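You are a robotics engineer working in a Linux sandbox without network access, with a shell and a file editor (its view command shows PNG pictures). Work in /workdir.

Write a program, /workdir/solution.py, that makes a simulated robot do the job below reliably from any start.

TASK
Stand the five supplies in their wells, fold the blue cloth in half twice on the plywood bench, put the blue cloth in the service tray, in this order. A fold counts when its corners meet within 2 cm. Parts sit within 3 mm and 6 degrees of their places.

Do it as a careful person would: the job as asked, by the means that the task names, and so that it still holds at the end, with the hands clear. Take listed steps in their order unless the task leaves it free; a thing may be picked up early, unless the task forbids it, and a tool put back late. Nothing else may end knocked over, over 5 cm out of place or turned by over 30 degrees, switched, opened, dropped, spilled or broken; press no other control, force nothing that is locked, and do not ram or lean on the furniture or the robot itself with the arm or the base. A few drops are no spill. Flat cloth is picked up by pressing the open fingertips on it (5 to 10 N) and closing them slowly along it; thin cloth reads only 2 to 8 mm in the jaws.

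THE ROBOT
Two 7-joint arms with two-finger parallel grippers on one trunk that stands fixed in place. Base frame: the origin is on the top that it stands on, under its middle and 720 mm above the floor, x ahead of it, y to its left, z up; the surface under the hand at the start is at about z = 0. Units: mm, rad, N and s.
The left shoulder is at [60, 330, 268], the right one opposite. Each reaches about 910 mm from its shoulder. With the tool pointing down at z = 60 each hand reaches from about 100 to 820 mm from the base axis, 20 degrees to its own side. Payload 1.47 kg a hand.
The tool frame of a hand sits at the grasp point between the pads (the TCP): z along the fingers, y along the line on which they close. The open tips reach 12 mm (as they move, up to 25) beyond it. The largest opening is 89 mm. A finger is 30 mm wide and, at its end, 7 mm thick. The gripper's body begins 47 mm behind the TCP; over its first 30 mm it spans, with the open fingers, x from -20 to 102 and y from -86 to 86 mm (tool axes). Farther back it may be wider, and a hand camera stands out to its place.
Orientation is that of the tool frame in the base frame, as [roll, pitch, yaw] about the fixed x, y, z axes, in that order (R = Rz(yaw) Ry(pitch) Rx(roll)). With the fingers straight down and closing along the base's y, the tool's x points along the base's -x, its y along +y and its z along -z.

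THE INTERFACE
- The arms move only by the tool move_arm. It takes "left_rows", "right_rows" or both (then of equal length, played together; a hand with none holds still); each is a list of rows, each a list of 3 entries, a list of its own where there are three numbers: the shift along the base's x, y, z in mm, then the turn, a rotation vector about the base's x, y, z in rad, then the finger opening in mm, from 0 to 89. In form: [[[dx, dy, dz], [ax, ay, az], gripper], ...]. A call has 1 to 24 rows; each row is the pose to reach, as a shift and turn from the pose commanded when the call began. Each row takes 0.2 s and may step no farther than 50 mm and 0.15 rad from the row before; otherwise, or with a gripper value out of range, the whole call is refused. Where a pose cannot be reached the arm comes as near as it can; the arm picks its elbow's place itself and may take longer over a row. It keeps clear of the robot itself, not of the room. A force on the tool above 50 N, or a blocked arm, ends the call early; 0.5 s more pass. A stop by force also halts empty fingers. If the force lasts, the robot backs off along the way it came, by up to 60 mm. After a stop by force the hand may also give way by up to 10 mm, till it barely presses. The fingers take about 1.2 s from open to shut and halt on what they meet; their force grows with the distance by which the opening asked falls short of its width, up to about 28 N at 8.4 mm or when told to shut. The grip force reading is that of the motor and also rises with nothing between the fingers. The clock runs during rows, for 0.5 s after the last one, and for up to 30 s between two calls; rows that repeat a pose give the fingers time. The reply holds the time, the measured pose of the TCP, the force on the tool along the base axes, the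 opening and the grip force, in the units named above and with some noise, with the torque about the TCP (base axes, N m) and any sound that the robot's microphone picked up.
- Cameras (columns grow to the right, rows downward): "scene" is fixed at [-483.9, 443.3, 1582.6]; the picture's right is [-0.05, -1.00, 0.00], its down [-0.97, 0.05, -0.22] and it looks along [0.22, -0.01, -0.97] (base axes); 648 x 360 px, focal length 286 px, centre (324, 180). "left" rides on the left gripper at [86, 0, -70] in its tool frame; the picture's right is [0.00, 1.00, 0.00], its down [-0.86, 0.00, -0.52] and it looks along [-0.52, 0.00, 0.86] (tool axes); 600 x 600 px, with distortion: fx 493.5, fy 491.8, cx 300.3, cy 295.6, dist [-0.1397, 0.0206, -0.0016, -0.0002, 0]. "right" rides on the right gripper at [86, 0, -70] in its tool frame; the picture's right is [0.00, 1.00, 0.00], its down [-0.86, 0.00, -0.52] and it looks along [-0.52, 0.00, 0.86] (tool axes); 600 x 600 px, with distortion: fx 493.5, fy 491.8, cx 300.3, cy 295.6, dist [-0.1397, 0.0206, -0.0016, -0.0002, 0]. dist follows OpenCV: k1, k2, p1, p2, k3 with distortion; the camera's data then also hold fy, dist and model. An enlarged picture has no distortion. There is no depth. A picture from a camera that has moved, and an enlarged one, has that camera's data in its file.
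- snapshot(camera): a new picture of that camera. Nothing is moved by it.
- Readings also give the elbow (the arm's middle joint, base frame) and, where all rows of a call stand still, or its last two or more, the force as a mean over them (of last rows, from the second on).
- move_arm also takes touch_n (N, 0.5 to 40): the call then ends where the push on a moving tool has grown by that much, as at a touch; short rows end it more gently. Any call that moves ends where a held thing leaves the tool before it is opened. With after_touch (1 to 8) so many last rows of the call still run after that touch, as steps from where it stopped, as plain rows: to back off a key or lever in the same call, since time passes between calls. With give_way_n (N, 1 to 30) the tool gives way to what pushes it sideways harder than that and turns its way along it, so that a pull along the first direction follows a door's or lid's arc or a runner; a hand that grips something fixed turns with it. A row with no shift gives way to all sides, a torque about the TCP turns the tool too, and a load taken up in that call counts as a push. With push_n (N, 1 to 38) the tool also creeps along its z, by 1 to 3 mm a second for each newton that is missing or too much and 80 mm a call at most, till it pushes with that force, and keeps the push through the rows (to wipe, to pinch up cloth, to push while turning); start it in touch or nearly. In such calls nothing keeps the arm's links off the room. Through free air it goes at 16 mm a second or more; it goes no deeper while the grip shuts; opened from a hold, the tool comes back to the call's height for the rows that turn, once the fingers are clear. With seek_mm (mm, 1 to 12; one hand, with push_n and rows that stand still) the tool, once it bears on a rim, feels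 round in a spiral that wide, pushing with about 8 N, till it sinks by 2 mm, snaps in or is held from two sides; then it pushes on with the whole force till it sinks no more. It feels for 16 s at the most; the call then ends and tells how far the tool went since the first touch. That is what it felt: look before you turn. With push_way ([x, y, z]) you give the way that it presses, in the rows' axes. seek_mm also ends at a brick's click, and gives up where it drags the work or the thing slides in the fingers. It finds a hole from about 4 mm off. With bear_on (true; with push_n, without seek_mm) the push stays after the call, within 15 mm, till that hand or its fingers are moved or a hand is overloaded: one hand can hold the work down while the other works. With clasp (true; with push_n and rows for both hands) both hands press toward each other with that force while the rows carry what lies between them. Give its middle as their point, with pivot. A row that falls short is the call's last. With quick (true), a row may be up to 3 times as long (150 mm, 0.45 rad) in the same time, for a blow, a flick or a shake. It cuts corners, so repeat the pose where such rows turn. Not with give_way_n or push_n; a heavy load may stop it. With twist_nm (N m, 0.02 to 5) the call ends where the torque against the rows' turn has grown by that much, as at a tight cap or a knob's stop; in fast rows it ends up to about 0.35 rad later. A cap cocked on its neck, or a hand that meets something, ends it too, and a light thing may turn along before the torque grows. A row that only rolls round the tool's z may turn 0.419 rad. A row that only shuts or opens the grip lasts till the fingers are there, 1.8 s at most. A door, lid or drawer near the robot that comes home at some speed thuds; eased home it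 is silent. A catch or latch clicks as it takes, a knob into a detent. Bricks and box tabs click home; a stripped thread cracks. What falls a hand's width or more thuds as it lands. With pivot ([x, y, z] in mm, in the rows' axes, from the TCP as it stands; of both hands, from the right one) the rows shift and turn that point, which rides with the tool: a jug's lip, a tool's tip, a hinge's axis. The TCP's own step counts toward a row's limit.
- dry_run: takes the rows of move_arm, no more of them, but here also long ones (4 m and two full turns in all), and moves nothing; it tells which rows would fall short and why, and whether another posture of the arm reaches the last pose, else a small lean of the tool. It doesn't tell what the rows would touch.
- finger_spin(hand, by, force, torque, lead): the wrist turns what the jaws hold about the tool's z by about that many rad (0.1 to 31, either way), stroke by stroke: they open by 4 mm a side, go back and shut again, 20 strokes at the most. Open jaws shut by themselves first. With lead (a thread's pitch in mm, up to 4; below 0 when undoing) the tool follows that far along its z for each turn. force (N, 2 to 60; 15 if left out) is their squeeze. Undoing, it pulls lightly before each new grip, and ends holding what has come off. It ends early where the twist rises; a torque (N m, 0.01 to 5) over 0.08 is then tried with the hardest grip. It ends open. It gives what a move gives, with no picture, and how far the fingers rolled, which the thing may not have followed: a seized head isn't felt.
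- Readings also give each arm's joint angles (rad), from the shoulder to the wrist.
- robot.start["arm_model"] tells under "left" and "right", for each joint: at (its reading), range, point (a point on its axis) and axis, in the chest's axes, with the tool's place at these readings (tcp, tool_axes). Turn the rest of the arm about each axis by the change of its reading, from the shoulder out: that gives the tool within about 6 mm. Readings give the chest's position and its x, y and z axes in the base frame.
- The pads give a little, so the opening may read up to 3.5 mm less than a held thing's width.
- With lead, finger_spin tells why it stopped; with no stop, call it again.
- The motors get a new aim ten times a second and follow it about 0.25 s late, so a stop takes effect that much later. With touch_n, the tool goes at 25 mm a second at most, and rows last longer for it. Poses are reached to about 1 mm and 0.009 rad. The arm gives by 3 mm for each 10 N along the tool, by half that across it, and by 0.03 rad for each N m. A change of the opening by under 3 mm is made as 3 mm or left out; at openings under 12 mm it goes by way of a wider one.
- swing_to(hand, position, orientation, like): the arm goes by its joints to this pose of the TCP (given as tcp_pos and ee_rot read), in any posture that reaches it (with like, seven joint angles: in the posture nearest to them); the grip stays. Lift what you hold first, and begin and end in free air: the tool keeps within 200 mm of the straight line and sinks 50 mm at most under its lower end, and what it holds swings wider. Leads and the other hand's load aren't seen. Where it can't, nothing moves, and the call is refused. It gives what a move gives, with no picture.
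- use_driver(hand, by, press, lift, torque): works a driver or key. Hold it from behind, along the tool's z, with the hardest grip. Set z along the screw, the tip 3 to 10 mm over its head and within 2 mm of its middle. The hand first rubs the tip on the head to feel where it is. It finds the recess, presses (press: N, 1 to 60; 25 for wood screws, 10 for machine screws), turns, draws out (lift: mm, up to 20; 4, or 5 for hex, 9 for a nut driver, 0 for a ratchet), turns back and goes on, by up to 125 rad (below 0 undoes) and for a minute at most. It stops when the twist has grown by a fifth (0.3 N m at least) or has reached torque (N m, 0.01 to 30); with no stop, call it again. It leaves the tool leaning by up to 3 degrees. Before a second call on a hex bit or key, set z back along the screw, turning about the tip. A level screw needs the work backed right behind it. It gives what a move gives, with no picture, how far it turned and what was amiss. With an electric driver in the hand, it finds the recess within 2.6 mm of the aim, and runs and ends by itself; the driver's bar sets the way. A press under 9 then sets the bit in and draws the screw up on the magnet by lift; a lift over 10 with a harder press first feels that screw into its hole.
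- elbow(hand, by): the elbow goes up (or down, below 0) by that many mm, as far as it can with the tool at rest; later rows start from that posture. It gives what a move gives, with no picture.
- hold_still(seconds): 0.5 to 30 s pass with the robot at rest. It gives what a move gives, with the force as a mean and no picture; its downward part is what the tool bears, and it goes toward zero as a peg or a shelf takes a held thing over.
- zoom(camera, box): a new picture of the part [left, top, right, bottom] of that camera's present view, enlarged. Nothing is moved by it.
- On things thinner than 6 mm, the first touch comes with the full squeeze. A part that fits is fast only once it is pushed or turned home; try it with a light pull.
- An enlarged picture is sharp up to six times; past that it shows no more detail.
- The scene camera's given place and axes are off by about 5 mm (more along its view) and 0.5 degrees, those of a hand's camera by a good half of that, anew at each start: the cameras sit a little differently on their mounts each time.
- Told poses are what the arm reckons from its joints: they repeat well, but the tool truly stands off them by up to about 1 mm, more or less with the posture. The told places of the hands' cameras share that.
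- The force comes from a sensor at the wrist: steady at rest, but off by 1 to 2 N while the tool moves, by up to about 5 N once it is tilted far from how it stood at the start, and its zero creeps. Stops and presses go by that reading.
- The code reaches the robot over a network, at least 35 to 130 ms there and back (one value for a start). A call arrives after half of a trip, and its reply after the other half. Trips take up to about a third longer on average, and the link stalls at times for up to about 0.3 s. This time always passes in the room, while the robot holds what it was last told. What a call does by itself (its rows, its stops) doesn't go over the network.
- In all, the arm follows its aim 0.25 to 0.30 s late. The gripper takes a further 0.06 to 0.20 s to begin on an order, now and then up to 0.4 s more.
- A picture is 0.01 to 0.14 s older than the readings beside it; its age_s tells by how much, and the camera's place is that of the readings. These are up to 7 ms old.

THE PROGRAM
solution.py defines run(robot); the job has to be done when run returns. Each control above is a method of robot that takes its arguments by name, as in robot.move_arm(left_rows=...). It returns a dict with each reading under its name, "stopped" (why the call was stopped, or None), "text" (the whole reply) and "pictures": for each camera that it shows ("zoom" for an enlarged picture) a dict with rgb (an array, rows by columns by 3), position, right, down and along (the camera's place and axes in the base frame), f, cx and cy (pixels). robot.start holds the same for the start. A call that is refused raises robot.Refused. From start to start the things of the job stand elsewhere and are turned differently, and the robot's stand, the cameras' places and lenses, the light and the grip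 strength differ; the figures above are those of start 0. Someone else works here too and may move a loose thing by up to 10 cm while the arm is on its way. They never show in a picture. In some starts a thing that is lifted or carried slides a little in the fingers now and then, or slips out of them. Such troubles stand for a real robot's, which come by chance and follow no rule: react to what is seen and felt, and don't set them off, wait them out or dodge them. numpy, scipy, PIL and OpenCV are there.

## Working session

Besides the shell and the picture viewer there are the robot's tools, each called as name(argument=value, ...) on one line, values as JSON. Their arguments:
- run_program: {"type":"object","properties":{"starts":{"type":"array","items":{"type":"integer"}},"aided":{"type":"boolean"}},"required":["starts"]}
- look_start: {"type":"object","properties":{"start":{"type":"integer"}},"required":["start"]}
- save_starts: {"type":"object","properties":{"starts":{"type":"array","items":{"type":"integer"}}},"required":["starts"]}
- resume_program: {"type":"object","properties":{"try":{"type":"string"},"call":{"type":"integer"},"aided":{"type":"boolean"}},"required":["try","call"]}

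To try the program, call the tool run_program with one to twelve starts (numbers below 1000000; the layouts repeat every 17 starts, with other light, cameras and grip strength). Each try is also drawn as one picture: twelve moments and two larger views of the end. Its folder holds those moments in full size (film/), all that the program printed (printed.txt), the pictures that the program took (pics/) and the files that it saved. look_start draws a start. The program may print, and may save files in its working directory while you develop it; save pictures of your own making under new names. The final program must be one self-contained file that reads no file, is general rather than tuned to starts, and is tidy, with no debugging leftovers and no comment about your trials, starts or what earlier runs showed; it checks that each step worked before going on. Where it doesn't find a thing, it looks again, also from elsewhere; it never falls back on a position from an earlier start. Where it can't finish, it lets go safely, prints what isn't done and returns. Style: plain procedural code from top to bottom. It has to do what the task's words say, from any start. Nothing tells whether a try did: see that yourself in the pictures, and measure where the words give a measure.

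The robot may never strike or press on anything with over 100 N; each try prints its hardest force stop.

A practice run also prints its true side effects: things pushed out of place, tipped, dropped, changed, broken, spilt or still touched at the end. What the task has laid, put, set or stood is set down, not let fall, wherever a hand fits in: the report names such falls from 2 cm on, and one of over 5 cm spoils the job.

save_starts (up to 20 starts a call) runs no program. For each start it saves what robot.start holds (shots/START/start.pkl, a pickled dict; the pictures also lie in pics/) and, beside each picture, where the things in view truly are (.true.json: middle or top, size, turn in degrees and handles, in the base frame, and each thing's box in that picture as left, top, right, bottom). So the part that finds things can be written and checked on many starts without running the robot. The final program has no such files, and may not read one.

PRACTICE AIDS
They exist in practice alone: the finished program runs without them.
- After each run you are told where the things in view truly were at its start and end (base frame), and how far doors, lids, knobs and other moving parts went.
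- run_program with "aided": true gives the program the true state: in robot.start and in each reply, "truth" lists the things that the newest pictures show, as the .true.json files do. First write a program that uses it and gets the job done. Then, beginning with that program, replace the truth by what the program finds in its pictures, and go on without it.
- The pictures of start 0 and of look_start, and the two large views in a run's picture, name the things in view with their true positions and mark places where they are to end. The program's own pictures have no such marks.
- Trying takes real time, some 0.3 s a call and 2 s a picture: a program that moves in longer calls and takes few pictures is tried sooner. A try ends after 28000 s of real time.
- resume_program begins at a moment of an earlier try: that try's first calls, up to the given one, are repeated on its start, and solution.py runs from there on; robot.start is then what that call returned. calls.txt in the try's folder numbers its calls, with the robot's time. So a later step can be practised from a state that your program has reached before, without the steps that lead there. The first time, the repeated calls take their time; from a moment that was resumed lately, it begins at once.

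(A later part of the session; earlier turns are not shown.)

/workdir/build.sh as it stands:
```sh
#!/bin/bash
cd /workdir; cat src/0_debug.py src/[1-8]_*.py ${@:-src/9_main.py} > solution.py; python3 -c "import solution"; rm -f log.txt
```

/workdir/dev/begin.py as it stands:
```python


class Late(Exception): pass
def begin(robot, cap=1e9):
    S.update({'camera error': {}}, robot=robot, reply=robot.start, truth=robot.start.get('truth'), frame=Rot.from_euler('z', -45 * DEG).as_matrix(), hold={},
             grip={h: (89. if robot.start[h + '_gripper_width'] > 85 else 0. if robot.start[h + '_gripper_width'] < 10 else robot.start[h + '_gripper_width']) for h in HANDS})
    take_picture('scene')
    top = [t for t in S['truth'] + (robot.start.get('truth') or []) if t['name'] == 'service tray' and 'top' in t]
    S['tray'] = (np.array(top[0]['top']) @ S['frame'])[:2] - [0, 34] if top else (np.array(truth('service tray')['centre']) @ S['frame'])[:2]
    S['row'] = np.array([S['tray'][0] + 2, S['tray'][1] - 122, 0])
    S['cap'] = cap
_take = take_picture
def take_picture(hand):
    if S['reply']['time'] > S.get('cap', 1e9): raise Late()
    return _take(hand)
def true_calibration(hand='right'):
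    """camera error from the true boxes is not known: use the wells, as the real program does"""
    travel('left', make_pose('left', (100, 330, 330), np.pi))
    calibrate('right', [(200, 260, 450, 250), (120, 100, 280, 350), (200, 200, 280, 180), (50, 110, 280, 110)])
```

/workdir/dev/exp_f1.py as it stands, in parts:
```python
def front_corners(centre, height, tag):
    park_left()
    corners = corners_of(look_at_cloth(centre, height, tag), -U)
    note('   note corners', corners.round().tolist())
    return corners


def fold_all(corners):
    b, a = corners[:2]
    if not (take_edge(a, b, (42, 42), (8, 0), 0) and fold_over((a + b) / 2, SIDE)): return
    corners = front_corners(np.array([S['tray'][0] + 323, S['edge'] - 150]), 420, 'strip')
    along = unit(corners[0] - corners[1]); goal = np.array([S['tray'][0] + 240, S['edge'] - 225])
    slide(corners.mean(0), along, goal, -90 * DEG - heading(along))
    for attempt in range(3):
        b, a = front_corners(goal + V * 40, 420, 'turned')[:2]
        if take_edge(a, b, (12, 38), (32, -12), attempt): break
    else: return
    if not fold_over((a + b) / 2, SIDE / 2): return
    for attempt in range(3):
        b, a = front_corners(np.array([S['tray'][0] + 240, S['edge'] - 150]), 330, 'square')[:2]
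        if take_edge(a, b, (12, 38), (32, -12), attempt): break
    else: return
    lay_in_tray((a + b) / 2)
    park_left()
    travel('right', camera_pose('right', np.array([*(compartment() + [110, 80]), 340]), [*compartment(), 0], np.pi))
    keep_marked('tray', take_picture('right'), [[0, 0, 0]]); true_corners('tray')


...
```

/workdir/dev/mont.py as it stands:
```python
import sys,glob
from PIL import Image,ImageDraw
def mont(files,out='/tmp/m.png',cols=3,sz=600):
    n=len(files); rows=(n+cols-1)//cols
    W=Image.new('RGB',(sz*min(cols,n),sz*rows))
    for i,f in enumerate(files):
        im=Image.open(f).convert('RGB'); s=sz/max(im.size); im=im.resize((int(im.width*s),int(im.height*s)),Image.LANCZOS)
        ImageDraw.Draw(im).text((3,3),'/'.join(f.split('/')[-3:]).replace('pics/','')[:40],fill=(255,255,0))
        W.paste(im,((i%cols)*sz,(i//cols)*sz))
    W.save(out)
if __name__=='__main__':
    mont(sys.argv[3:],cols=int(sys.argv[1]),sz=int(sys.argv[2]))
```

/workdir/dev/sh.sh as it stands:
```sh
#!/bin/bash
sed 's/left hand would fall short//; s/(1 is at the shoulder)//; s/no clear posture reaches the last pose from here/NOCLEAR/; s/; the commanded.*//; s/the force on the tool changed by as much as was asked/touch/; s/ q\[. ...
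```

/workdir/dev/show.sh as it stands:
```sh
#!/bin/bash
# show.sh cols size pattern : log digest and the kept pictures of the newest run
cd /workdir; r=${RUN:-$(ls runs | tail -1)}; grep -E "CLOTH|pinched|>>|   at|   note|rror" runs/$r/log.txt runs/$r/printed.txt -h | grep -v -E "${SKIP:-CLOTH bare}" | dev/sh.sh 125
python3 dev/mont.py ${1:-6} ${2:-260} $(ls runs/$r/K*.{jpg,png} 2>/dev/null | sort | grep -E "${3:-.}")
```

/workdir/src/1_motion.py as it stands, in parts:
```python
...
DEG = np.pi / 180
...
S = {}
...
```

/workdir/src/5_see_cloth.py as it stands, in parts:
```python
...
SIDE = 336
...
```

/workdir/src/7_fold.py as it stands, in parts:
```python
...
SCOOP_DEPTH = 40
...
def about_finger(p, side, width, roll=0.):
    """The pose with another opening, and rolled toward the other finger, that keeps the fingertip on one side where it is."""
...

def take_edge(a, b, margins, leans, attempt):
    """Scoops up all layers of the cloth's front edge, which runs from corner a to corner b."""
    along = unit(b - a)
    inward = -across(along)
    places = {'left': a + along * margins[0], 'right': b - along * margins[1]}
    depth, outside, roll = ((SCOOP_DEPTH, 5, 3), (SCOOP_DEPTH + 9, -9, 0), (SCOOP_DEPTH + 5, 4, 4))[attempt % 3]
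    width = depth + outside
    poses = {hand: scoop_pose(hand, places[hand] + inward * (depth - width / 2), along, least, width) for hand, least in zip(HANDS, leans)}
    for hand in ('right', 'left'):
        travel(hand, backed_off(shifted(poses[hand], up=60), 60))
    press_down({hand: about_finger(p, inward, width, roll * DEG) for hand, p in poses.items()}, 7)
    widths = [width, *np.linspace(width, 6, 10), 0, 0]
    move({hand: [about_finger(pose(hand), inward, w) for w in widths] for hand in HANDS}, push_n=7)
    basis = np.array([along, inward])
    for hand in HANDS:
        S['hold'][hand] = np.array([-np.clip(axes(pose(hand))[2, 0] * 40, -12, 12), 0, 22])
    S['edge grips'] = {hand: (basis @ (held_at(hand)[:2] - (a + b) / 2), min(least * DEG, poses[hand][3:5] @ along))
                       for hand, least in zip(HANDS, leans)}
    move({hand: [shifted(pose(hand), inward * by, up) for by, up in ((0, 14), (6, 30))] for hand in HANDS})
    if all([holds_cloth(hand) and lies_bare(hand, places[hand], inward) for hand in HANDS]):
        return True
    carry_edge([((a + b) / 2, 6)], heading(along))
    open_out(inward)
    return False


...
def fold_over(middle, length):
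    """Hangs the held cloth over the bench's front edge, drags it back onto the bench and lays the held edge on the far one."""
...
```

```bash
cd /workdir; cat src/2_tray.py src/4_supplies.py dev/exp_supplies.py dev/exp_cloth.py
```

```text
# ---------------------------------------------------------------- the tray and its wells

# Diameter, height, diameter of the cap, colours of body and cap, and the well's place along the row.
SUPPLIES = {
    'contact spray can': (38, 100, 35.4, 'red', 'red', 94.5),
    'flux bottle': (32, 70, 17.4, 'yellow', 'dark', 44.5),
    'solder tube': (24, 70, 22.0, 'green', 'dark', 0.5),
    'glue tube': (20, 60, 18.4, 'orange', 'dark', -39.5),
    'paste jar': (44, 48, 40.6, 'cream', 'dark', -91.5)}
WELL_AT = np.array([supply[5] for supply in SUPPLIES.values()])
RIM_RADIUS = np.array([supply[0] / 2 + 4.8 for supply in SUPPLIES.values()])
RIM_Z, FLOOR_Z, WALL_Z, MAT_Z = 24, 4, 30, 12
TRAY_HALF, COMPARTMENT_HALF = np.array([122, 156]), 117


def rim_scores(top):
    """For each well, how much the surroundings of each pixel look like its bright rim."""
    bright = np.log(cv2.GaussianBlur(top.max(2), (0, 0), 0.7) + 20)
    ridges = cv2.morphologyEx(bright, cv2.MORPH_TOPHAT, disc(9)).clip(0, 0.3)
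    r = np.hypot(*np.mgrid[-34:35, -34:35])
    scores = []
    for radius in RIM_RADIUS - 1.8:
        on, off = abs(r - radius) < 1.6, abs(abs(r - radius) - 4.5) < 1.5
        scores.append(cv2.filter2D(ridges, -1, on / on.sum() - off / off.sum()))
    return scores


def rough_wells(picture, low, high):
    """The centres of the row of wells to a millimetre or two, or None."""
    scores = rim_scores(top_view(picture, low, high, RIM_Z))
    ends = []
    for score in (scores[0], scores[-1]):
        rows, columns = np.nonzero((score == cv2.dilate(score, disc(9))) & (score > 0.02))
        ends.append(np.column_stack([columns, rows])[np.argsort(-score[rows, columns])[:60]])
    scores = [cv2.dilate(score, disc(5)) for score in scores]
    shares = (WELL_AT[:, None] - WELL_AT[0]) / (WELL_AT[-1] - WELL_AT[0])
    rows = [a + (b - a) * shares for a in ends[0] for b in ends[1] if abs(size(b - a) - np.ptp(WELL_AT)) < 9]
    totals = [sum(score[round(y), round(x)] for score, (x, y) in zip(scores, row)) for row in rows]
    note('   row score', max(totals, default=0))  #DBG
    return rows[np.argmax(totals)] + low if rows and max(totals) > 0.5 else None


def rim_centre(picture, centre, radius):
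    """The centre of a well from the outer edge of its rim, or None where too little of that is seen."""
    rays = way(np.arange(0, 360, 6) * DEG).T
    for reach in (2.6, 1.6):
        steps = np.arange(-reach, reach + 0.01, 0.1)
        inner, outer = [colours_at(picture, np.dstack([centre + rays[:, None] * (radius + steps + d)[:, None],
                                                       np.full((len(rays), len(steps)), RIM_Z)])) for d in (-0.6, 0.6)]
        contrast = cv2.GaussianBlur(np.linalg.norm(outer - inner, axis=2), (7, 1), 0)
        edge = steps[contrast.argmax(1)]
        fit = least_squares(lambda x: np.r_[rays @ x[:2] + x[2] - edge, x[2]], np.zeros(3), loss='cauchy', f_scale=0.2)
        centre = centre + fit.x[:2]
    return centre if np.mean((abs(fit.fun[:-1]) < 0.4) & (contrast.max(1) > 12)) > 0.7 else None


def wells_in(picture, low, high):
    """The centres of the wells that a picture shows well, by their number."""
    rough = rough_wells(picture, low, high)
    centres = [] if rough is None else [rim_centre(picture, *well) for well in zip(rough, RIM_RADIUS)]
    return {k: centre for k, centre in enumerate(centres) if centre is not None}


def row_of(place):
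    """The centres of the wells for a place [u, v, turn] of the row."""
    return place[:2] + np.outer(WELL_AT, way(place[2]))


def place_of(wells):
    """The place of the row that fits the centres of two or more wells."""
    numbers, centres = list(wells), np.array(list(wells.values()))
    along = unit((WELL_AT[numbers] - WELL_AT[numbers].mean()) @ centres)
    return np.array([*(centres.mean(0) - along * WELL_AT[numbers].mean()), heading(along)])


def set_row(place):
    S['row'], S['tray'] = place, place[:2] + across(way(place[2])) * 122 - way(place[2]) * 2


def find_tray():
    """Looks for the wells and sets the bench frame by their row; gives the picture that showed them."""
    for at in ((240, -40), (330, -220), (380, 60), (200, 150)):
        outward = heading(np.subtract(at, shoulder('left')))
        travel('left', camera_pose('left', np.array([*at, 560.]), [*at, 0], outward + 210 * DEG))
        picture = take_picture('left')
        wells = wells_in(picture, np.subtract(at, 420), np.add(at, 420))
        if len(wells) >= 3:
            place = place_of(wells)
            S['frame'] = Rot.from_euler('z', place[2]).as_matrix()
            set_row(np.array([*(place[:2] @ S['frame'][:2, :2]), 0]))
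            picture = in_frame(picture, S['frame'])
            S['grey'] = np.median(top_view(picture, S['tray'] - [90, 50], S['tray'] + [90, 120], FLOOR_Z), (0, 1))
            return picture
    return None


def camera_error(pictures):
    """The error of a camera's told place, and the row's place, from views of the wells from several sides."""
    seen = [(picture, k, project(picture, [*centre, RIM_Z])) for picture in pictures
            for k, centre in wells_in(picture, np.round(S['row'][:2]) - 170, np.round(S['row'][:2]) + 170).items()]

    def misfit(x):
        wells = np.column_stack([row_of(x[6:]), np.full(5, RIM_Z)])
        errors = [(project(corrected(picture, x[:6]), wells[k]) - pixel) * size(picture['position'] - wells[k]) / picture['f']
                  for picture, k, pixel in seen]
        return np.r_[np.ravel(errors) / 0.8, x[:3] / 2.5, x[3:6] / 0.004]
    fit = least_squares(misfit, np.r_[np.zeros(6), S['row']], x_scale='jac', loss='soft_l1', f_scale=2)
    note('   camera', len(seen), np.round(fit.x[:3], 1).tolist(), np.round(fit.x[3:6] / DEG, 2).tolist(), np.round(fit.x[6:] * [1, 1, 1 / DEG], 2).tolist(), round(np.std(fit.fun[:-6]) * 0.8, 2))  #DBG
    return fit.x[:6], fit.x[6:], len(seen)


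def calibrate(hand, views, pictures=()):
    """Finds how a hand's camera truly sits; each view is the camera's offset from the row, its height and a yaw."""
    pictures, middle = list(pictures), S['row'][:2]
    for u, v, z, yaw in views:
        travel(hand, camera_pose(hand, np.array([*(middle + [u, v]), z]), [*middle, RIM_Z], yaw * DEG))
        pictures.append(take_picture(hand))
        keep('cal', picture=pictures[-1], hand=hand, pose=pose(hand))  #DBG
    S['camera error'][hand], place, count = camera_error(pictures)
    if hand == 'left':
        set_row(place)
    return count >= 8


# ---------------------------------------------------------------- handling the supplies (left hand)

def top_of(name, place):
    return place[2] + half_height(name, place)


def well_of(name):
    return row_of(S['row'])[list(SUPPLIES).index(name)]


def is_in_well(name, place):
    return size(place[3:]) < 0.12 and size(place[:3] - standing(name, well_of(name))[:3]) < 6


def compartment():
    return S['tray'] + across(way(S['row'][2])) * 34


def squared(axis):
    """The nearest upright or level direction."""
    return UP if axis[2] > np.cos(np.pi / 4) else unit(axis * [1, 1, 0])


def grasp_pose(name, place, yaw, lean, along=0):
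    """Open fingers round the top of a standing supply, or round a lying one at a distance from its middle."""
    diameter, height = SUPPLIES[name][:2]
    foot, axis = foot_and_axis(name, place)
    level = height - min(height - 35, 21) if stands(place) else height * 0.45 + along
    R = turning(squared(axis), axis) @ axes([0, 0, 0, *lean, yaw])
    p = backed_off(pose_with('left', foot + axis * level, R, diameter), tip_length(diameter) - 12)
    return shifted(p, up=max(0, place[2] - half_height(name, place) + 2.5 - tip_height(p)), grip=diameter + 18)


def clearance(p, others, load=()):
    """How far the fingers, the gripper's body and points of its load stay from the tray's walls and the other supplies."""
    fingers = [[x, side * (p[6] / 2 + y), z] for x in (-15, 0, 15) for side in (-1, 1) for y, z in ((0, 24), (7, 24), (11, 0), (20, -25))]
    body = [[x, y, -47] for x in (-37, 0, 37) for y in (-75, -50, -25, 0, 25, 50, 75)] + [[70, 0, -47], [102, 0, -47]]
    points = p[:3] + np.array([*fingers, *body, *load]) @ axes(p).T
    inside = abs(p[:2] - compartment()).max() < COMPARTMENT_HALF
    aside = COMPARTMENT_HALF - abs(points[:, :2] - compartment()).max(1) if inside else (abs(points[:, :2] - S['tray']) - TRAY_HALF).max(1)
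    gaps = [np.maximum(aside, points[:, 2] - np.where(inside | (points[:, 1] > S['row'][1] + 30), WALL_Z, RIM_Z))]
    for name, place in others.items():
        foot, axis = foot_and_axis(name, place)
        level = (points - foot) @ axis
        out = np.linalg.norm(points - foot - np.outer(level, axis), axis=1) - SUPPLIES[name][0] / 2
        gaps.append(np.max([out, -level, level - SUPPLIES[name][1]], 0))
    return min(np.min(gaps), 18)


def choose_grasp(name, place, grips, others):
    """Brings the hand near a supply for the plainest grip (yaw, lean, distance from the middle) that is clear and in reach.

    Each further try at a supply favours another yaw and strays more from the plainest grip."""
    tries = S['tries'][name]
    favoured = heading(place[:2] - shoulder('left')) + np.pi + (0, -0.8, 0.8, -1.4, 1.4)[tries % 5]
    poses = [grasp_pose(name, place, *grip) for grip in grips]
    gaps = [clearance(p, others) for p in poses]
    costs = [abs(p[5] - favoured) + 3 * size(p[3:5]) + max(grip[2] / 40, -grip[2] / 15) - min(gap, 12) / 3 + np.random.rand() * tries / 3
             for p, grip, gap in zip(poses, grips, gaps)]
    for k in np.argsort(costs)[:150]:
        if gaps[k] < -3 or 'no clear posture' in rehearse('left', [poses[k]]):
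            continue
        approach = [backed_off(poses[k], distance) for distance in (100, 100, 75, 48, *range(44, -5, -4))]
        if swing('left', raised(approach[0], 200)) and reachable('left', approach) and move({'left': approach[:2]}):
            return grips[k]
    return None


def holds(name):
    return -5 < opening('left') - SUPPLIES[name][0] < 3


def release(name):
    p = shifted(pose('left'), grip=min(SUPPLIES[name][0] + 14, 89))
    move({'left': [p]})
    move({'left': [backed_off(p, 45), raised(backed_off(p, 60), 150)]}, step=30)


def pick_up(name, place, grips, others):
    """Takes hold of a supply, and takes note of how it sits in the fingers."""
    grip = choose_grasp(name, place, grips, others)
    seen = None if grip is None else look_closely(name, place)
    if seen is None:
        return False
    turn = 0 if stands(place) else heading(seen[3:]) - heading(place[3:])
    p = grasp_pose(name, seen, grip[0] + turn, size(grip[1]) * way(heading(grip[1]) + turn), grip[2])
    move({'left': [backed_off(p, 48)]})
    move({'left': [backed_off(p, 12), p]}, step=5, touch_n=5)
    reached, (foot, axis) = pose('left'), foot_and_axis(name, seen)
    S['foot'], S['axis'] = (foot - reached[:3]) @ axes(reached), axis @ axes(reached)
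    if size(reached[:3] - p[:3]) < 9:
        move({'left': [shifted(reached, grip=SUPPLIES[name][0] - 12)]})
        if holds(name):
            return True
    release(name)
    return False


def held_axis():
    return axes(pose('left')) @ S['axis']


def held_pose(foot, axis, turn=0):
    """The pose that tips the held supply's axis into a direction, turns it about the vertical and has its bottom at a place."""
    R = Rot.from_euler('z', turn).as_matrix() @ turning(held_axis(), axis) @ axes(pose('left'))
    return pose_with('left', foot - R @ S['foot'], R)


def lower(by, force=4):
    """Lowers the left hand till it touches something; False if the arm can't go that way."""
    move({'left': [shifted(pose('left'), up=-by)]}, step=2.5, touch_n=force)
    return 'short by' not in S['reply']['text']


def set_down(name):
    """Lowers the held supply till it rests, moving toward the tray's middle if the arm can't; then lets go."""
    for _ in range(3):
        p = pose('left')
        if not holds(name) or lower(p[2] + axes(p)[2] @ S['foot'] + 2):
            break
        p = shifted(pose('left'), up=15)
        move({'left': [p, shifted(p, unit(compartment() - p[:2]) * 40)]})
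    release(name)


def carry(name, goal, others, onward=()):
    """Carries the held supply, no higher than its way needs, to a pose from which the onward ones are in reach."""
    (diameter, height), start = SUPPLIES[name][:2], pose('left')
    rim = np.column_stack([way(np.arange(8) * np.pi / 4).T * diameter / 2, np.zeros(8)]) @ turning(UP, S['axis']).T
    load = np.vstack([S['foot'] + S['axis'] * level + rim for level in np.linspace(0, height, 5)])

    def path(lift):
        high = shifted(start, up=lift)
        return [high, shifted(high, (goal[:2] - start[:2]) * 0.3), raised(goal, high[2]), goal]

    def room(lift):
        return min(clearance(p, others, load) for a, b in zip(path(lift), path(lift)[1:3]) for p in np.linspace(a, b, 16))
    high, *rest = path(max(range(30, 160, 10), key=lambda lift: room(lift) - lift / 25))
    move({'left': [shifted(start, up=12), high]}, step=25)
    if holds(name) and not reachable('left', [*np.linspace(rest[0], rest[1], 12), goal, *onward]):
        move({'left': [shifted(high, up=50)]}, step=25)
        if not holds(name) or not swing('left', raised(goal, high[2] + 50)):
            return False
        rest = [goal]
    return holds(name) and move({'left': rest}, step=25) and holds(name)


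def free_lane(others):
    """The place in the compartment where a lying supply has the most room to be taken at a slant."""
    def room(spot):
        lane = np.linspace(spot - V * 50, spot + V * 130, 10)
        return min([np.linalg.norm(lane - place[:2], axis=1).min() for place in others.values() if place[1] > S['row'][1] + 20] + [90])
    return max((compartment() + [u, -30] for u in (0, -50, 50)), key=room)


def roll_aside(name, place, others):
    """Rolls a lying supply a little away from what it lies against, by three light strokes of the shut fingers."""
    def room(side):
        return clearance(grasp_pose(name, place + [*side * 27, 0, 0, 0], heading(place[3:]), (0, 0)), others) + side @ unit(compartment() - place[:2])
    side = max((across(unit(place[3:])) * sign for sign in (1, -1)), key=room)
    for yaw in heading(place[3:]) + np.array([0, np.pi]):
        above = make_pose('left', (*(place[:2] - side * 3), top_of(name, place) + tip_length(0) + 8), yaw, grip=0)
        if move({'left': [shifted(pose('left'), grip=0)]}) and swing('left', raised(above, 200)) and reachable('left', [above]):
            for stroke in range(3):
                move({'left': [shifted(above, side * 9 * stroke)] * 2})
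                lower(16, 1.5)
                p = pose('left')
                move({'left': [p, p, p, shifted(p, side * 18)]}, step=3, push_n=4)
                move({'left': [shifted(pose('left'), up=12)]})
            move({'left': [raised(pose('left'), 150)]})
            break
    return None


def lay_in_tray(name, place, others):
    """Moves a lying supply to the compartment, its cap toward the front; gives the place where it was left, or None."""
    (diameter, height), along = SUPPLIES[name][:2], unit(place[3:])
    grips = [(heading(along) + turn, (along * a + across(along) * b) * DEG, s)
             for turn in (0, np.pi) for a in (0, -15, 15, -30, 30) for b in (0, -14, 14) for s in np.array([0, 0.2, -0.2, -0.33]) * height]
    if max(clearance(grasp_pose(name, place, *grip), others) for grip in grips) < -1 or S['tries'][name] % 6 == 5:
        return roll_aside(name, place, others)
    if not pick_up(name, place, grips, others):
        return None
    spot, axis = free_lane(others), squared(held_axis())
    for direction in (V, unit(axis[:2])):
        goal = held_pose((*(spot - direction * height / 2), FLOOR_Z + diameter / 2 + 16), axis, heading(direction) - heading(axis))
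        if 'no clear posture' not in rehearse('left', [raised(goal, 130)]):
            break
    carried = carry(name, goal, others)
    set_down(name)
    return lying(name, spot, direction) if carried else None


def slanted_grip(place):
    return heading(place[3:]), unit(place[3:]) * -54 * DEG, 0


def can_be_stood_up(name, place, others):
    return (np.all(abs(place[:2] - compartment() + V * 30) < [70, 30]) and size(place[3:] - V * np.pi / 2) < 0.6
            and clearance(grasp_pose(name, place, *slanted_grip(place)), others) > 2)


def stand_up(name, place, others):
    """Takes a supply that lies in the compartment at a slant and tips it upright; gives the place where it was left, or None."""
    if not pick_up(name, place, [slanted_grip(place)], others):
        return None
    spot = np.array([place[0], compartment()[1] + 55])
    path = [shifted(pose('left'), up=45), held_pose((*spot, 60), UP), held_pose((*spot, FLOOR_Z + 16), UP)]
    carried = move({'left': path}, step=30) and holds(name)
    set_down(name)
    return standing(name, spot) if carried else None


def well_grip(name):
    """The yaw and slant that keep the hand off the right arm's pedestal at a well, and that well within reach."""
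    well = well_of(name)
    if size(well - shoulder('right')) < 205:
        return 212 * DEG, 8 * DEG
    return np.pi, -size(leaning('left', (*well, SUPPLIES[name][1] + 40), [0, 0, 12], np.pi, U)[3:5])


def put_in_well(name, place, others):
    """Takes a standing supply and lowers it into its well; gives the place where it was left, or None."""
    well, (yaw, slant) = well_of(name), well_grip(name)
    if not pick_up(name, place, [(angle, way(angle) * slant, 0) for angle in np.arange(0, 360, 12) * DEG], others):
        return None
    hover = held_pose((*well, RIM_Z + 14), UP, yaw - pose('left')[5])
    seat, before = shifted(hover, up=FLOOR_Z - RIM_Z - 14), shifted(hover, V * 65, 10)
    if not carry(name, before, others, [hover, seat]):
        set_down(name)
        return None
    if move({'left': [hover, hover]}, step=5, touch_n=6) and lower(hover[2] - seat[2] + 4, 6):
        gap = pose('left')[2] - seat[2]
        note('   gap', round(gap, 1))  #DBG
        if gap > 5 and holds(name):
            move({'left': [pose('left')] * 3}, push_n=10, seek_mm=6, push_way=[0, 0, -1])
            note('   gap after seek', round(pose('left')[2] - seat[2], 1))  #DBG
        if pose('left')[2] - seat[2] < max(7, gap - 14) or not holds(name):
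            release(name)
            return standing(name, well)
    spot, p = free_lane(others) + V * 50, raised(pose('left'), hover[2] + 15)
    move({'left': [p]})
    move({'left': [shifted(p, spot - p[:2])]}, step=30)
    set_down(name)
    return None


def check_wells(names):
    """Looks at the row of wells and takes note of where it is now; gives those of the names that stand in their wells."""
    middle = S['row'][:2]
    travel('left', camera_pose('left', np.array([*(middle + V * 130), 290]), [*middle, RIM_Z], 270 * DEG))
    picture = take_picture('left')
    keep('wells', picture=picture, grey=S['grey'])  #DBG
    centres = wells_in(picture, np.round(middle) - 230, np.round(middle) + 230)
    if len(centres) > 1:
        set_row(place_of(centres))
    picture, stages = with_tones(picture), [(2.5, 5)] * 2 + [(1.2, 3)] * 2 + [(0.4, 1.3)] * 3
    fits = {name: refine([picture], name, [standing(name, well_of(name))], stages) for name in names}
    note('   wells', list(centres), S['row'] * [1, 1, 1 / DEG], [(name[:4], round(size(place[:2] - well_of(name)), 1), round(score, 2)) for name, (place, score) in fits.items()])  #DBG
    return [name for name, (place, score) in fits.items() if score > 0.42 and is_in_well(name, place)]


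def urgency(name, place):
    """Standing supplies go first, the tallest before the others; then those that lie in the tray."""
    return top_of(name, place) + 100 * stands(place) + 50 * np.all(abs(place[:2] - S['tray']) < TRAY_HALF)


def stand_supplies():
    """Brings every supply to its well; gives the names of those that aren't there."""
    done, places, surveys, S['tries'] = [], {}, 0, dict.fromkeys(SUPPLIES, 0)
    for _ in range(80):
        if len(done) == len(SUPPLIES) or surveys > 20:
            break
        waiting = [name for name in places if name not in done]
        if not waiting:
            places = {name: standing(name, well_of(name)) for name in done}
            places.update(survey([name for name in SUPPLIES if name not in done], surveys))
            done = [name for name in places if is_in_well(name, places[name])]
            surveys += 1
            continue
        name = max(waiting, key=lambda n: urgency(n, places[n]) - 200 * (S['tries'][n] // 3))
        place = places.pop(name)
        note('== ', name, place, round(S['reply']['time']))  #DBG
        step = put_in_well if stands(place) else stand_up if can_be_stood_up(name, place, places) else lay_in_tray
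        place = step(name, place, places)
        S['tries'][name] += place is None or step is lay_in_tray
        if place is None:
            places = {}
        elif is_in_well(name, place):
            seen = check_wells(done + [name])
            places = {**places, name: place} if len(seen) > len(done) else {}
            done = seen
        else:
            places[name] = place
    return [name for name in SUPPLIES if name not in done]


def run(robot):
    S.update({'robot': robot, 'reply': robot.start, 'frame': np.eye(3), 'hold': {}, 'camera error': {}, 'grip': dict.fromkeys(HANDS, 89.)})
    overview = find_tray()
    travel('left', make_pose('left', (100, 330, 330), np.pi))
    calibrate('right', [(200, 260, 450, 250), (120, 100, 280, 350), (200, 200, 280, 180), (50, 110, 280, 110)])
    travel('right', make_pose('right', (720, -230, 330), np.pi))
    calibrate('left', [(0, 60, 250, 100), (0, 106, 240, 270), (0, 180, 200, 270)], [overview])
    print('left', stand_supplies(), round(S['reply']['time']), S['tries'].values())


def run(robot):
    begin(robot, 190)
    S['variant'] = int(truth('blue cloth')['centre'][0]) % 3 > 0; print('variant', S['variant'])
    try:
        true_calibration()
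        middles = spread_cloth()
        print('flat' if middles else 'not flat', round(S['reply']['time']))
        if middles:
            S['cap'] = 1e9
            outline = fold_once(*middles)
            outline = fold_again(corners_of(outline, way(-65 * DEG)))
            put_in_tray(corners_of(outline, way(-50 * DEG)))
    except Late:
        print('late')
```

```bash
cd /workdir; python3 - <<'E'
import re
s=open('src/7_fold.py').read()
s=s.replace("def take_edge(a, b, margins, leans, attempt):","def take_edge(a, b, layers, margins, leans, attempt):")
s=s.replace("((SCOOP_DEPTH, 5, 3), (SCOOP_DEPTH + 9, -9, 0), (SCOOP_DEPTH + 5, 4, 4))[attempt % 3]","((SCOOP_DEPTH, 5, 1.1), (SCOOP_DEPTH + 5, 4, 1.4), (SCOOP_DEPTH + 9, -9, 0))[attempt % 3]")
s=s.replace("about_finger(p, inward, width, roll * DEG)","about_finger(p, inward, width, roll * layers * DEG)")
open('src/7_fold.py','w').write(s)
s=open('dev/exp_f1.py').read()
s=s.replace("""    b, a = corners[:2]
    if not (take_edge(a, b, (42, 42), (8, 0), 0) and fold_over((a + b) / 2, SIDE)): return
""","""    for attempt in range(3):
        b, a = corners[:2]
        if take_edge(a, b, 1, (42, 42), (8, 0), attempt): break
        corners = front_corners(S['tray'] + [365, 55], 590, 'flat')
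    else: return
    if not fold_over((a + b) / 2, SIDE): return
""")
s=s.replace("""'turned')[:2]
        if take_edge(a, b, (12""","""'turned')[:2]
        if take_edge(a, b, 2, (12""").replace("""'square')[:2]
        if take_edge(a, b, (12""","""'square')[:2]
        if take_edge(a, b, 4, (12""")
open('dev/exp_f1.py','w').write(s)
E
./build.sh dev/begin.py dev/exp_f1.py
```

```text
(no output)
```

resume_program(try="038_start0", call=60, aided=true)

```text
start 0: the program ran to its end; ended at 223 s after 52 calls; force stops 0; side effects: screen cloth is still touched; picture: runs/060_start0/film.png
truly, at the start (base frame, mm): contact spray can middle [162.0, -55.0, 62.0], turned 104.0 degrees; flux bottle middle [249.0, 13.0, 47.0], turned -58.0 degrees; solder tube middle [131.0, 18.0, 47.0], turned -116.0 degrees; paste jar middle [175.0, 136.0, 36.0], turned -151.0 degrees; blue cloth middle [616.0, -557.0, 20.0], its own corners [[680.0, -662.0, 4.0], [686.0, -559.0, 2.0], [576.0, -476.0, 1.0], [577.0, -641.0, 5.0]], 24% lying open; plywood bench top [134.0, -219.0, 0.0], turned 135.0 degrees; service tray top [370.0, -153.0, 4.0], turned 135.0 degrees; service tray middle [346.0, -177.0, 15.0], turned 135.0 degrees; supplies mat middle [203.0, 25.0, 6.0], turned 136.0 degrees
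truly, at the end (base frame, mm): contact spray can middle [162.0, -55.0, 62.0], turned 104.0 degrees; flux bottle middle [249.0, 13.0, 47.0], turned -58.0 degrees; solder tube middle [131.0, 18.0, 47.0], turned -116.0 degrees; glue tube middle [242.0, 77.0, 42.0], turned 148.0 degrees; paste jar middle [175.0, 136.0, 36.0], turned -151.0 degrees; blue cloth middle [564.0, -264.0, 24.0], its own corners [[720.0, -281.0, 3.0], [629.0, -337.0, 119.0], [549.0, -296.0, 3.0], [644.0, -129.0, 1.0]], 36% lying open; plywood bench top [134.0, -219.0, 0.0], turned 135.0 degrees; service tray top [370.0, -153.0, 4.0], turned 135.0 degrees; service tray middle [346.0, -177.0, 15.0], turned 135.0 degrees; supplies mat middle [203.0, 25.0, 6.0], turned 136.0 degrees
```

```bash
cd /workdir; dev/show.sh 4 380
```

```text
   CLOTH flat 131 [[890, 332, 3], [553, 334, 2], [564, 8, 1], [880, 7, 6]] [337, 326, 316, 325, 460, 462] 0.95 13.0
   note corners [[889.0, 336.0], [555.0, 332.0], [559.0, 6.0], [877.0, 7.0]]
   note bare left 0.0 2.3
   note bare right 0.0 2.7
   note ahead left [517. 291.] [516.5 293.6] 1.0 0.97
   CLOTH ahead 160 [[850, 214, 76], [557, 226, 74], [518, 290, 1], [849, 310, 1]] [293, 105, 332, 123, 349, 313] 0.51 114.0
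   note ahead right [848. 308.] [849.7 307.8] 1.0 0.97
   CLOTH ahead 160 [[850, 214, 76], [557, 226, 74], [518, 290, 1], [849, 310, 1]] [293, 105, 332, 123, 349, 313] 0.51 114.0
   CLOTH placed 162 [[844, 289, 2], [540, 286, 3], [516, 291, 1], [849, 312, 3]] [303, 25, 334, 23, 327, 310] 0.48 28.0
   CLOTH strip 172 [[850, 303, 4], [530, 313, 4], [518, 325, 1], [853, 309, 2]] [320, 17, 336, 8, 332, 323] 0.48 17.0
   note corners [[854.0, 307.0], [520.0, 322.0], [509.0, 168.0], [849.0, 145.0]]
   CLOTH turned 189 [[691, -18, 4], [678, 301, 4], [689, 313, 1], [697, -20, 2]] [318, 16, 332, 7, 330, 321] 0.48 17.0
   note corners [[691.0, 311.0], [535.0, 311.0], [536.0, -29.0], [699.0, -22.0]]
   note bare left 0.0 6.1
   note bare right 0.01 10.3
   note ahead left [479. 352.] [478.9 352.9] 1.0 0.86
   CLOTH ahead 222 [[708, 310, 3], [684, 206, 119], [598, 178, 3], [547, 364, 1]] [158, 147, 193, 170, 172, 240] 0.36 119.0
   note ahead right [705. 307.] [705.3 309.5] 1.0 0.86
   CLOTH ahead 222 [[708, 310, 3], [684, 207, 119], [598, 179, 3], [547, 364, 1]] [157, 147, 192, 170, 172, 240] 0.36 119.0
```

View /tmp/m.png

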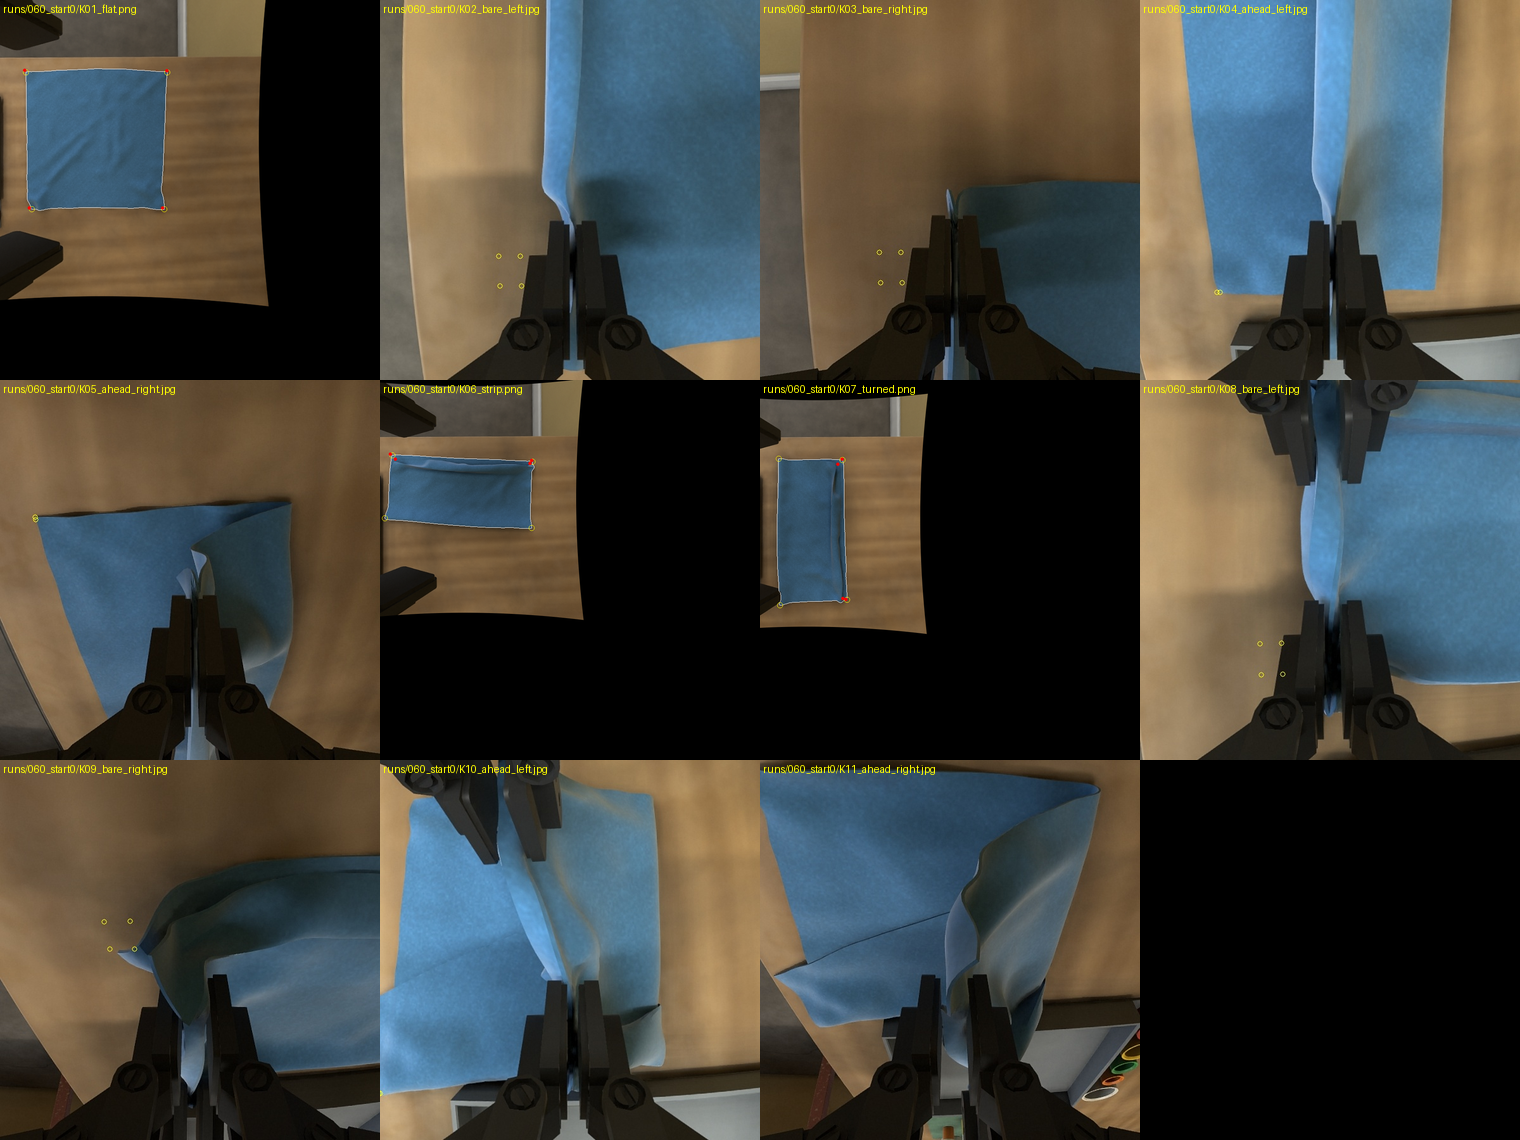

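```bash
cd /workdir; cat runs/060*/log.txt | dev/sh.sh 130 | sed -n '30,130p'
```

```text
   CLOTH ahead 160 [[850, 214, 76], [557, 226, 74], [518, 290, 1], [849, 310, 1]] [293, 105, 332, 123, 349, 313] 0.51 114.0
   note ahead right [848. 308.] [849.7 307.8] 1.0 0.97
   CLOTH ahead 160 [[850, 214, 76], [557, 226, 74], [518, 290, 1], [849, 310, 1]] [293, 105, 332, 123, 349, 313] 0.51 114.0
 162.1  l [573.9 267.7  33.1] l[18.  0.] y182 F[ 1.4 -0.1  1.4] w2.3
 162.1  r [828.2 277.9  33.6] l[6. 5.] y182 F[-1.6 -1.1  4.2] w2.3
   CLOTH placed 162 [[844, 289, 2], [540, 286, 3], [516, 291, 1], [849, 312, 3]] [303, 25, 334, 23, 327, 310] 0.48 28.0
 163.9  l [572.5 286.8  31.3] l[18.  0.] y182 F[-0.1 -0.1 -0.2] w37.6
 163.9  r [827.1 295.4  31.9] l[6. 4.] y182 F[-0.1 -0.6  0.4] w38.4
 166.1  l [557.6 286.4 124. ] l[18.  0.] y182 F[-0.1 -0.  -0.3] w37.6
 166.1  r [821.7 292.5 125.8] l[6. 4.] y182 F[-0.5 -0.4  0.5] w38.4
 168.7 swing l [199.7 379.9 329.3] l[20. -0.] y180 F[ 0.   0.  -0.3] w37.6
 170.7 swing r [655.1 217.6 315.5] l[31.  0.] y180 F[-0.3 -0.1  0.5] w38.4
 172.1  r [655.7 217.6 315.1] l[31. -0.] y180 F[-0.3 -0.4  0.5] w88.9
   CLOTH strip 172 [[850, 303, 4], [530, 313, 4], [518, 325, 1], [853, 309, 2]] [320, 17, 336, 8, 332, 323] 0.48 17.0
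   note corners [[854.0, 307.0], [520.0, 322.0], [509.0, 168.0], [849.0, 145.0]]
 175.4 swing r [682.7 235.4 103.1] l[-0.  0.] y267 F[-0.1 -0.6  0.3] w88.9
 176.8  r [684.1 235.5  21.8] l[-0.  0.] y267 F[ 0.1 -0.8  0.8] w88.9
 179.3  r [684.1 235.5  14.6] l[-0.  0.] y267 F[-0.6 -1.3  4.4] w88.9
 184.7  r [610.9 142.6  14.3] l[-0.  0.] y180 F[0.8 0.2 3.4] w89.3
 185.9  r [610.  141.8  72.4] l[-0.  0.] y180 F[-0.2 -0.6  0.7] w88.9
 186.8 swing l [200.  379.8 329.7] l[20. -0.] y180 F[-0.1 -0.1 -0.3] w37.6
 188.7 swing r [572.7 182.1 315.7] l[31.  0.] y180 F[ 0.4 -1.   0.1] w88.9
   CLOTH turned 189 [[691, -18, 4], [678, 301, 4], [689, 313, 1], [697, -20, 2]] [318, 16, 332, 7, 330, 321] 0.48 17.0
   note corners [[691.0, 311.0], [535.0, 311.0], [536.0, -29.0], [699.0, -22.0]]
 191.1 swing r [658.2 293.7 143.4] l[-12.  -0.] y180 F[ 0.5 -1.1  0.3] w88.9
 192.5  r [657.3 294.1 145.7] l[-12.  -0.] y180 F[ 0.2 -0.5  0.4] w44.5
 195.6 swing l [514.3 293.7 139.4] l[32.  0.] y181 F[-0.1 -0.1 -0.2] w37.6
 197.8  l [514.1 292.4 138.7] l[32. -0.] y180 F[-0.4 -0.1 -0.3] w45.6
 199.4  l [546.9 294.7  34.2] l[32. -2.] y179 F[-0.4 -0.1 -0.1] w45.6
 199.4  r [645.  294.7  32.7] l[-12.  -2.] y181 F[ 0.2 -0.8  0.9] w44.8
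 201.9  l [554.2 294.4  28.3] l[32. -2.] y179 F[-3.  -0.2  6. ] w45.6
 201.9  r [644. 295.  27.] l[-12.  -2.] y181 F[-1.5 -2.1  8. ] w45.2
 209.9  l [556.5 275.3  30. ] l[33. -2.] y179 F[-0.6  1.3  7.6] w6.5
 209.9  r [643.9 276.8  29.1] l[-12.  -2.] y181 F[-0.6  0.8  7.1] w10.3
 211.1  l [554.9 267.9  51.8] l[32. -2.] y179 F[-0.1  0.1 -0.5] w6.1
 211.1  r [644.  267.8  53.6] l[-12.  -2.] y181 F[-0.4 -0.8  0.9] w10.3
   note bare left 0.0 6.1
   CLOTH bare 211 [[692, -13, 4], [682, 280, 45], [670, 293, 31], [699, -15, 2]] [296, 22, 310, 8, 307, 299] 0.42 53.0
   note bare right 0.01 10.3
   CLOTH bare 211 [[692, -13, 4], [682, 280, 45], [670, 293, 31], [699, -15, 2]] [296, 22, 310, 8, 307, 299] 0.42 53.0
 214.2  l [551.7 271.5 364.7] l[32.  0.] y180 F[-0.4  0.2 -0.6] w6.1
 214.2  r [638.  271.  362.5] l[-8.  5.] y180 F[-0.5 -0.6  0.9] w9.9
 216.5  l [552.5 402.3 365.6] l[34.  0.] y180 F[-0.4 -0.2 -0.7] w6.1
 216.5  r [634.8 395.3 360.8] l[ 1. 21.] y180 F[-0.2 -0.5  0.4] w9.9
 220.7  l [556.2  96.  135.3] l[32. -1.] y183 F[ 5.9 11.6  1.7] w6.1
 220.7  r [638.   77.6 129.2] l[-11.   2.] y181 F[ -6.2 -12.6  -2.4] w10.3
 222.4  l [549.  191.6 119.9] l[33.  0.] y177 F[ 2.8  1.1 -0.1] w4.2
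 222.4  r [640.8 212.4 120.7] l[-13.  -2.] y179 F[-3.1 -2.1 -0.2] w10.3
   note ahead left [479. 352.] [478.9 352.9] 1.0 0.86
   CLOTH ahead 222 [[708, 310, 3], [684, 206, 119], [598, 178, 3], [547, 364, 1]] [158, 147, 193, 170, 172, 240] 0.36 119.0
   note ahead right [705. 307.] [705.3 309.5] 1.0 0.86
   CLOTH ahead 222 [[708, 310, 3], [684, 207, 119], [598, 179, 3], [547, 364, 1]] [157, 147, 192, 170, 172, 240] 0.36 119.0
```

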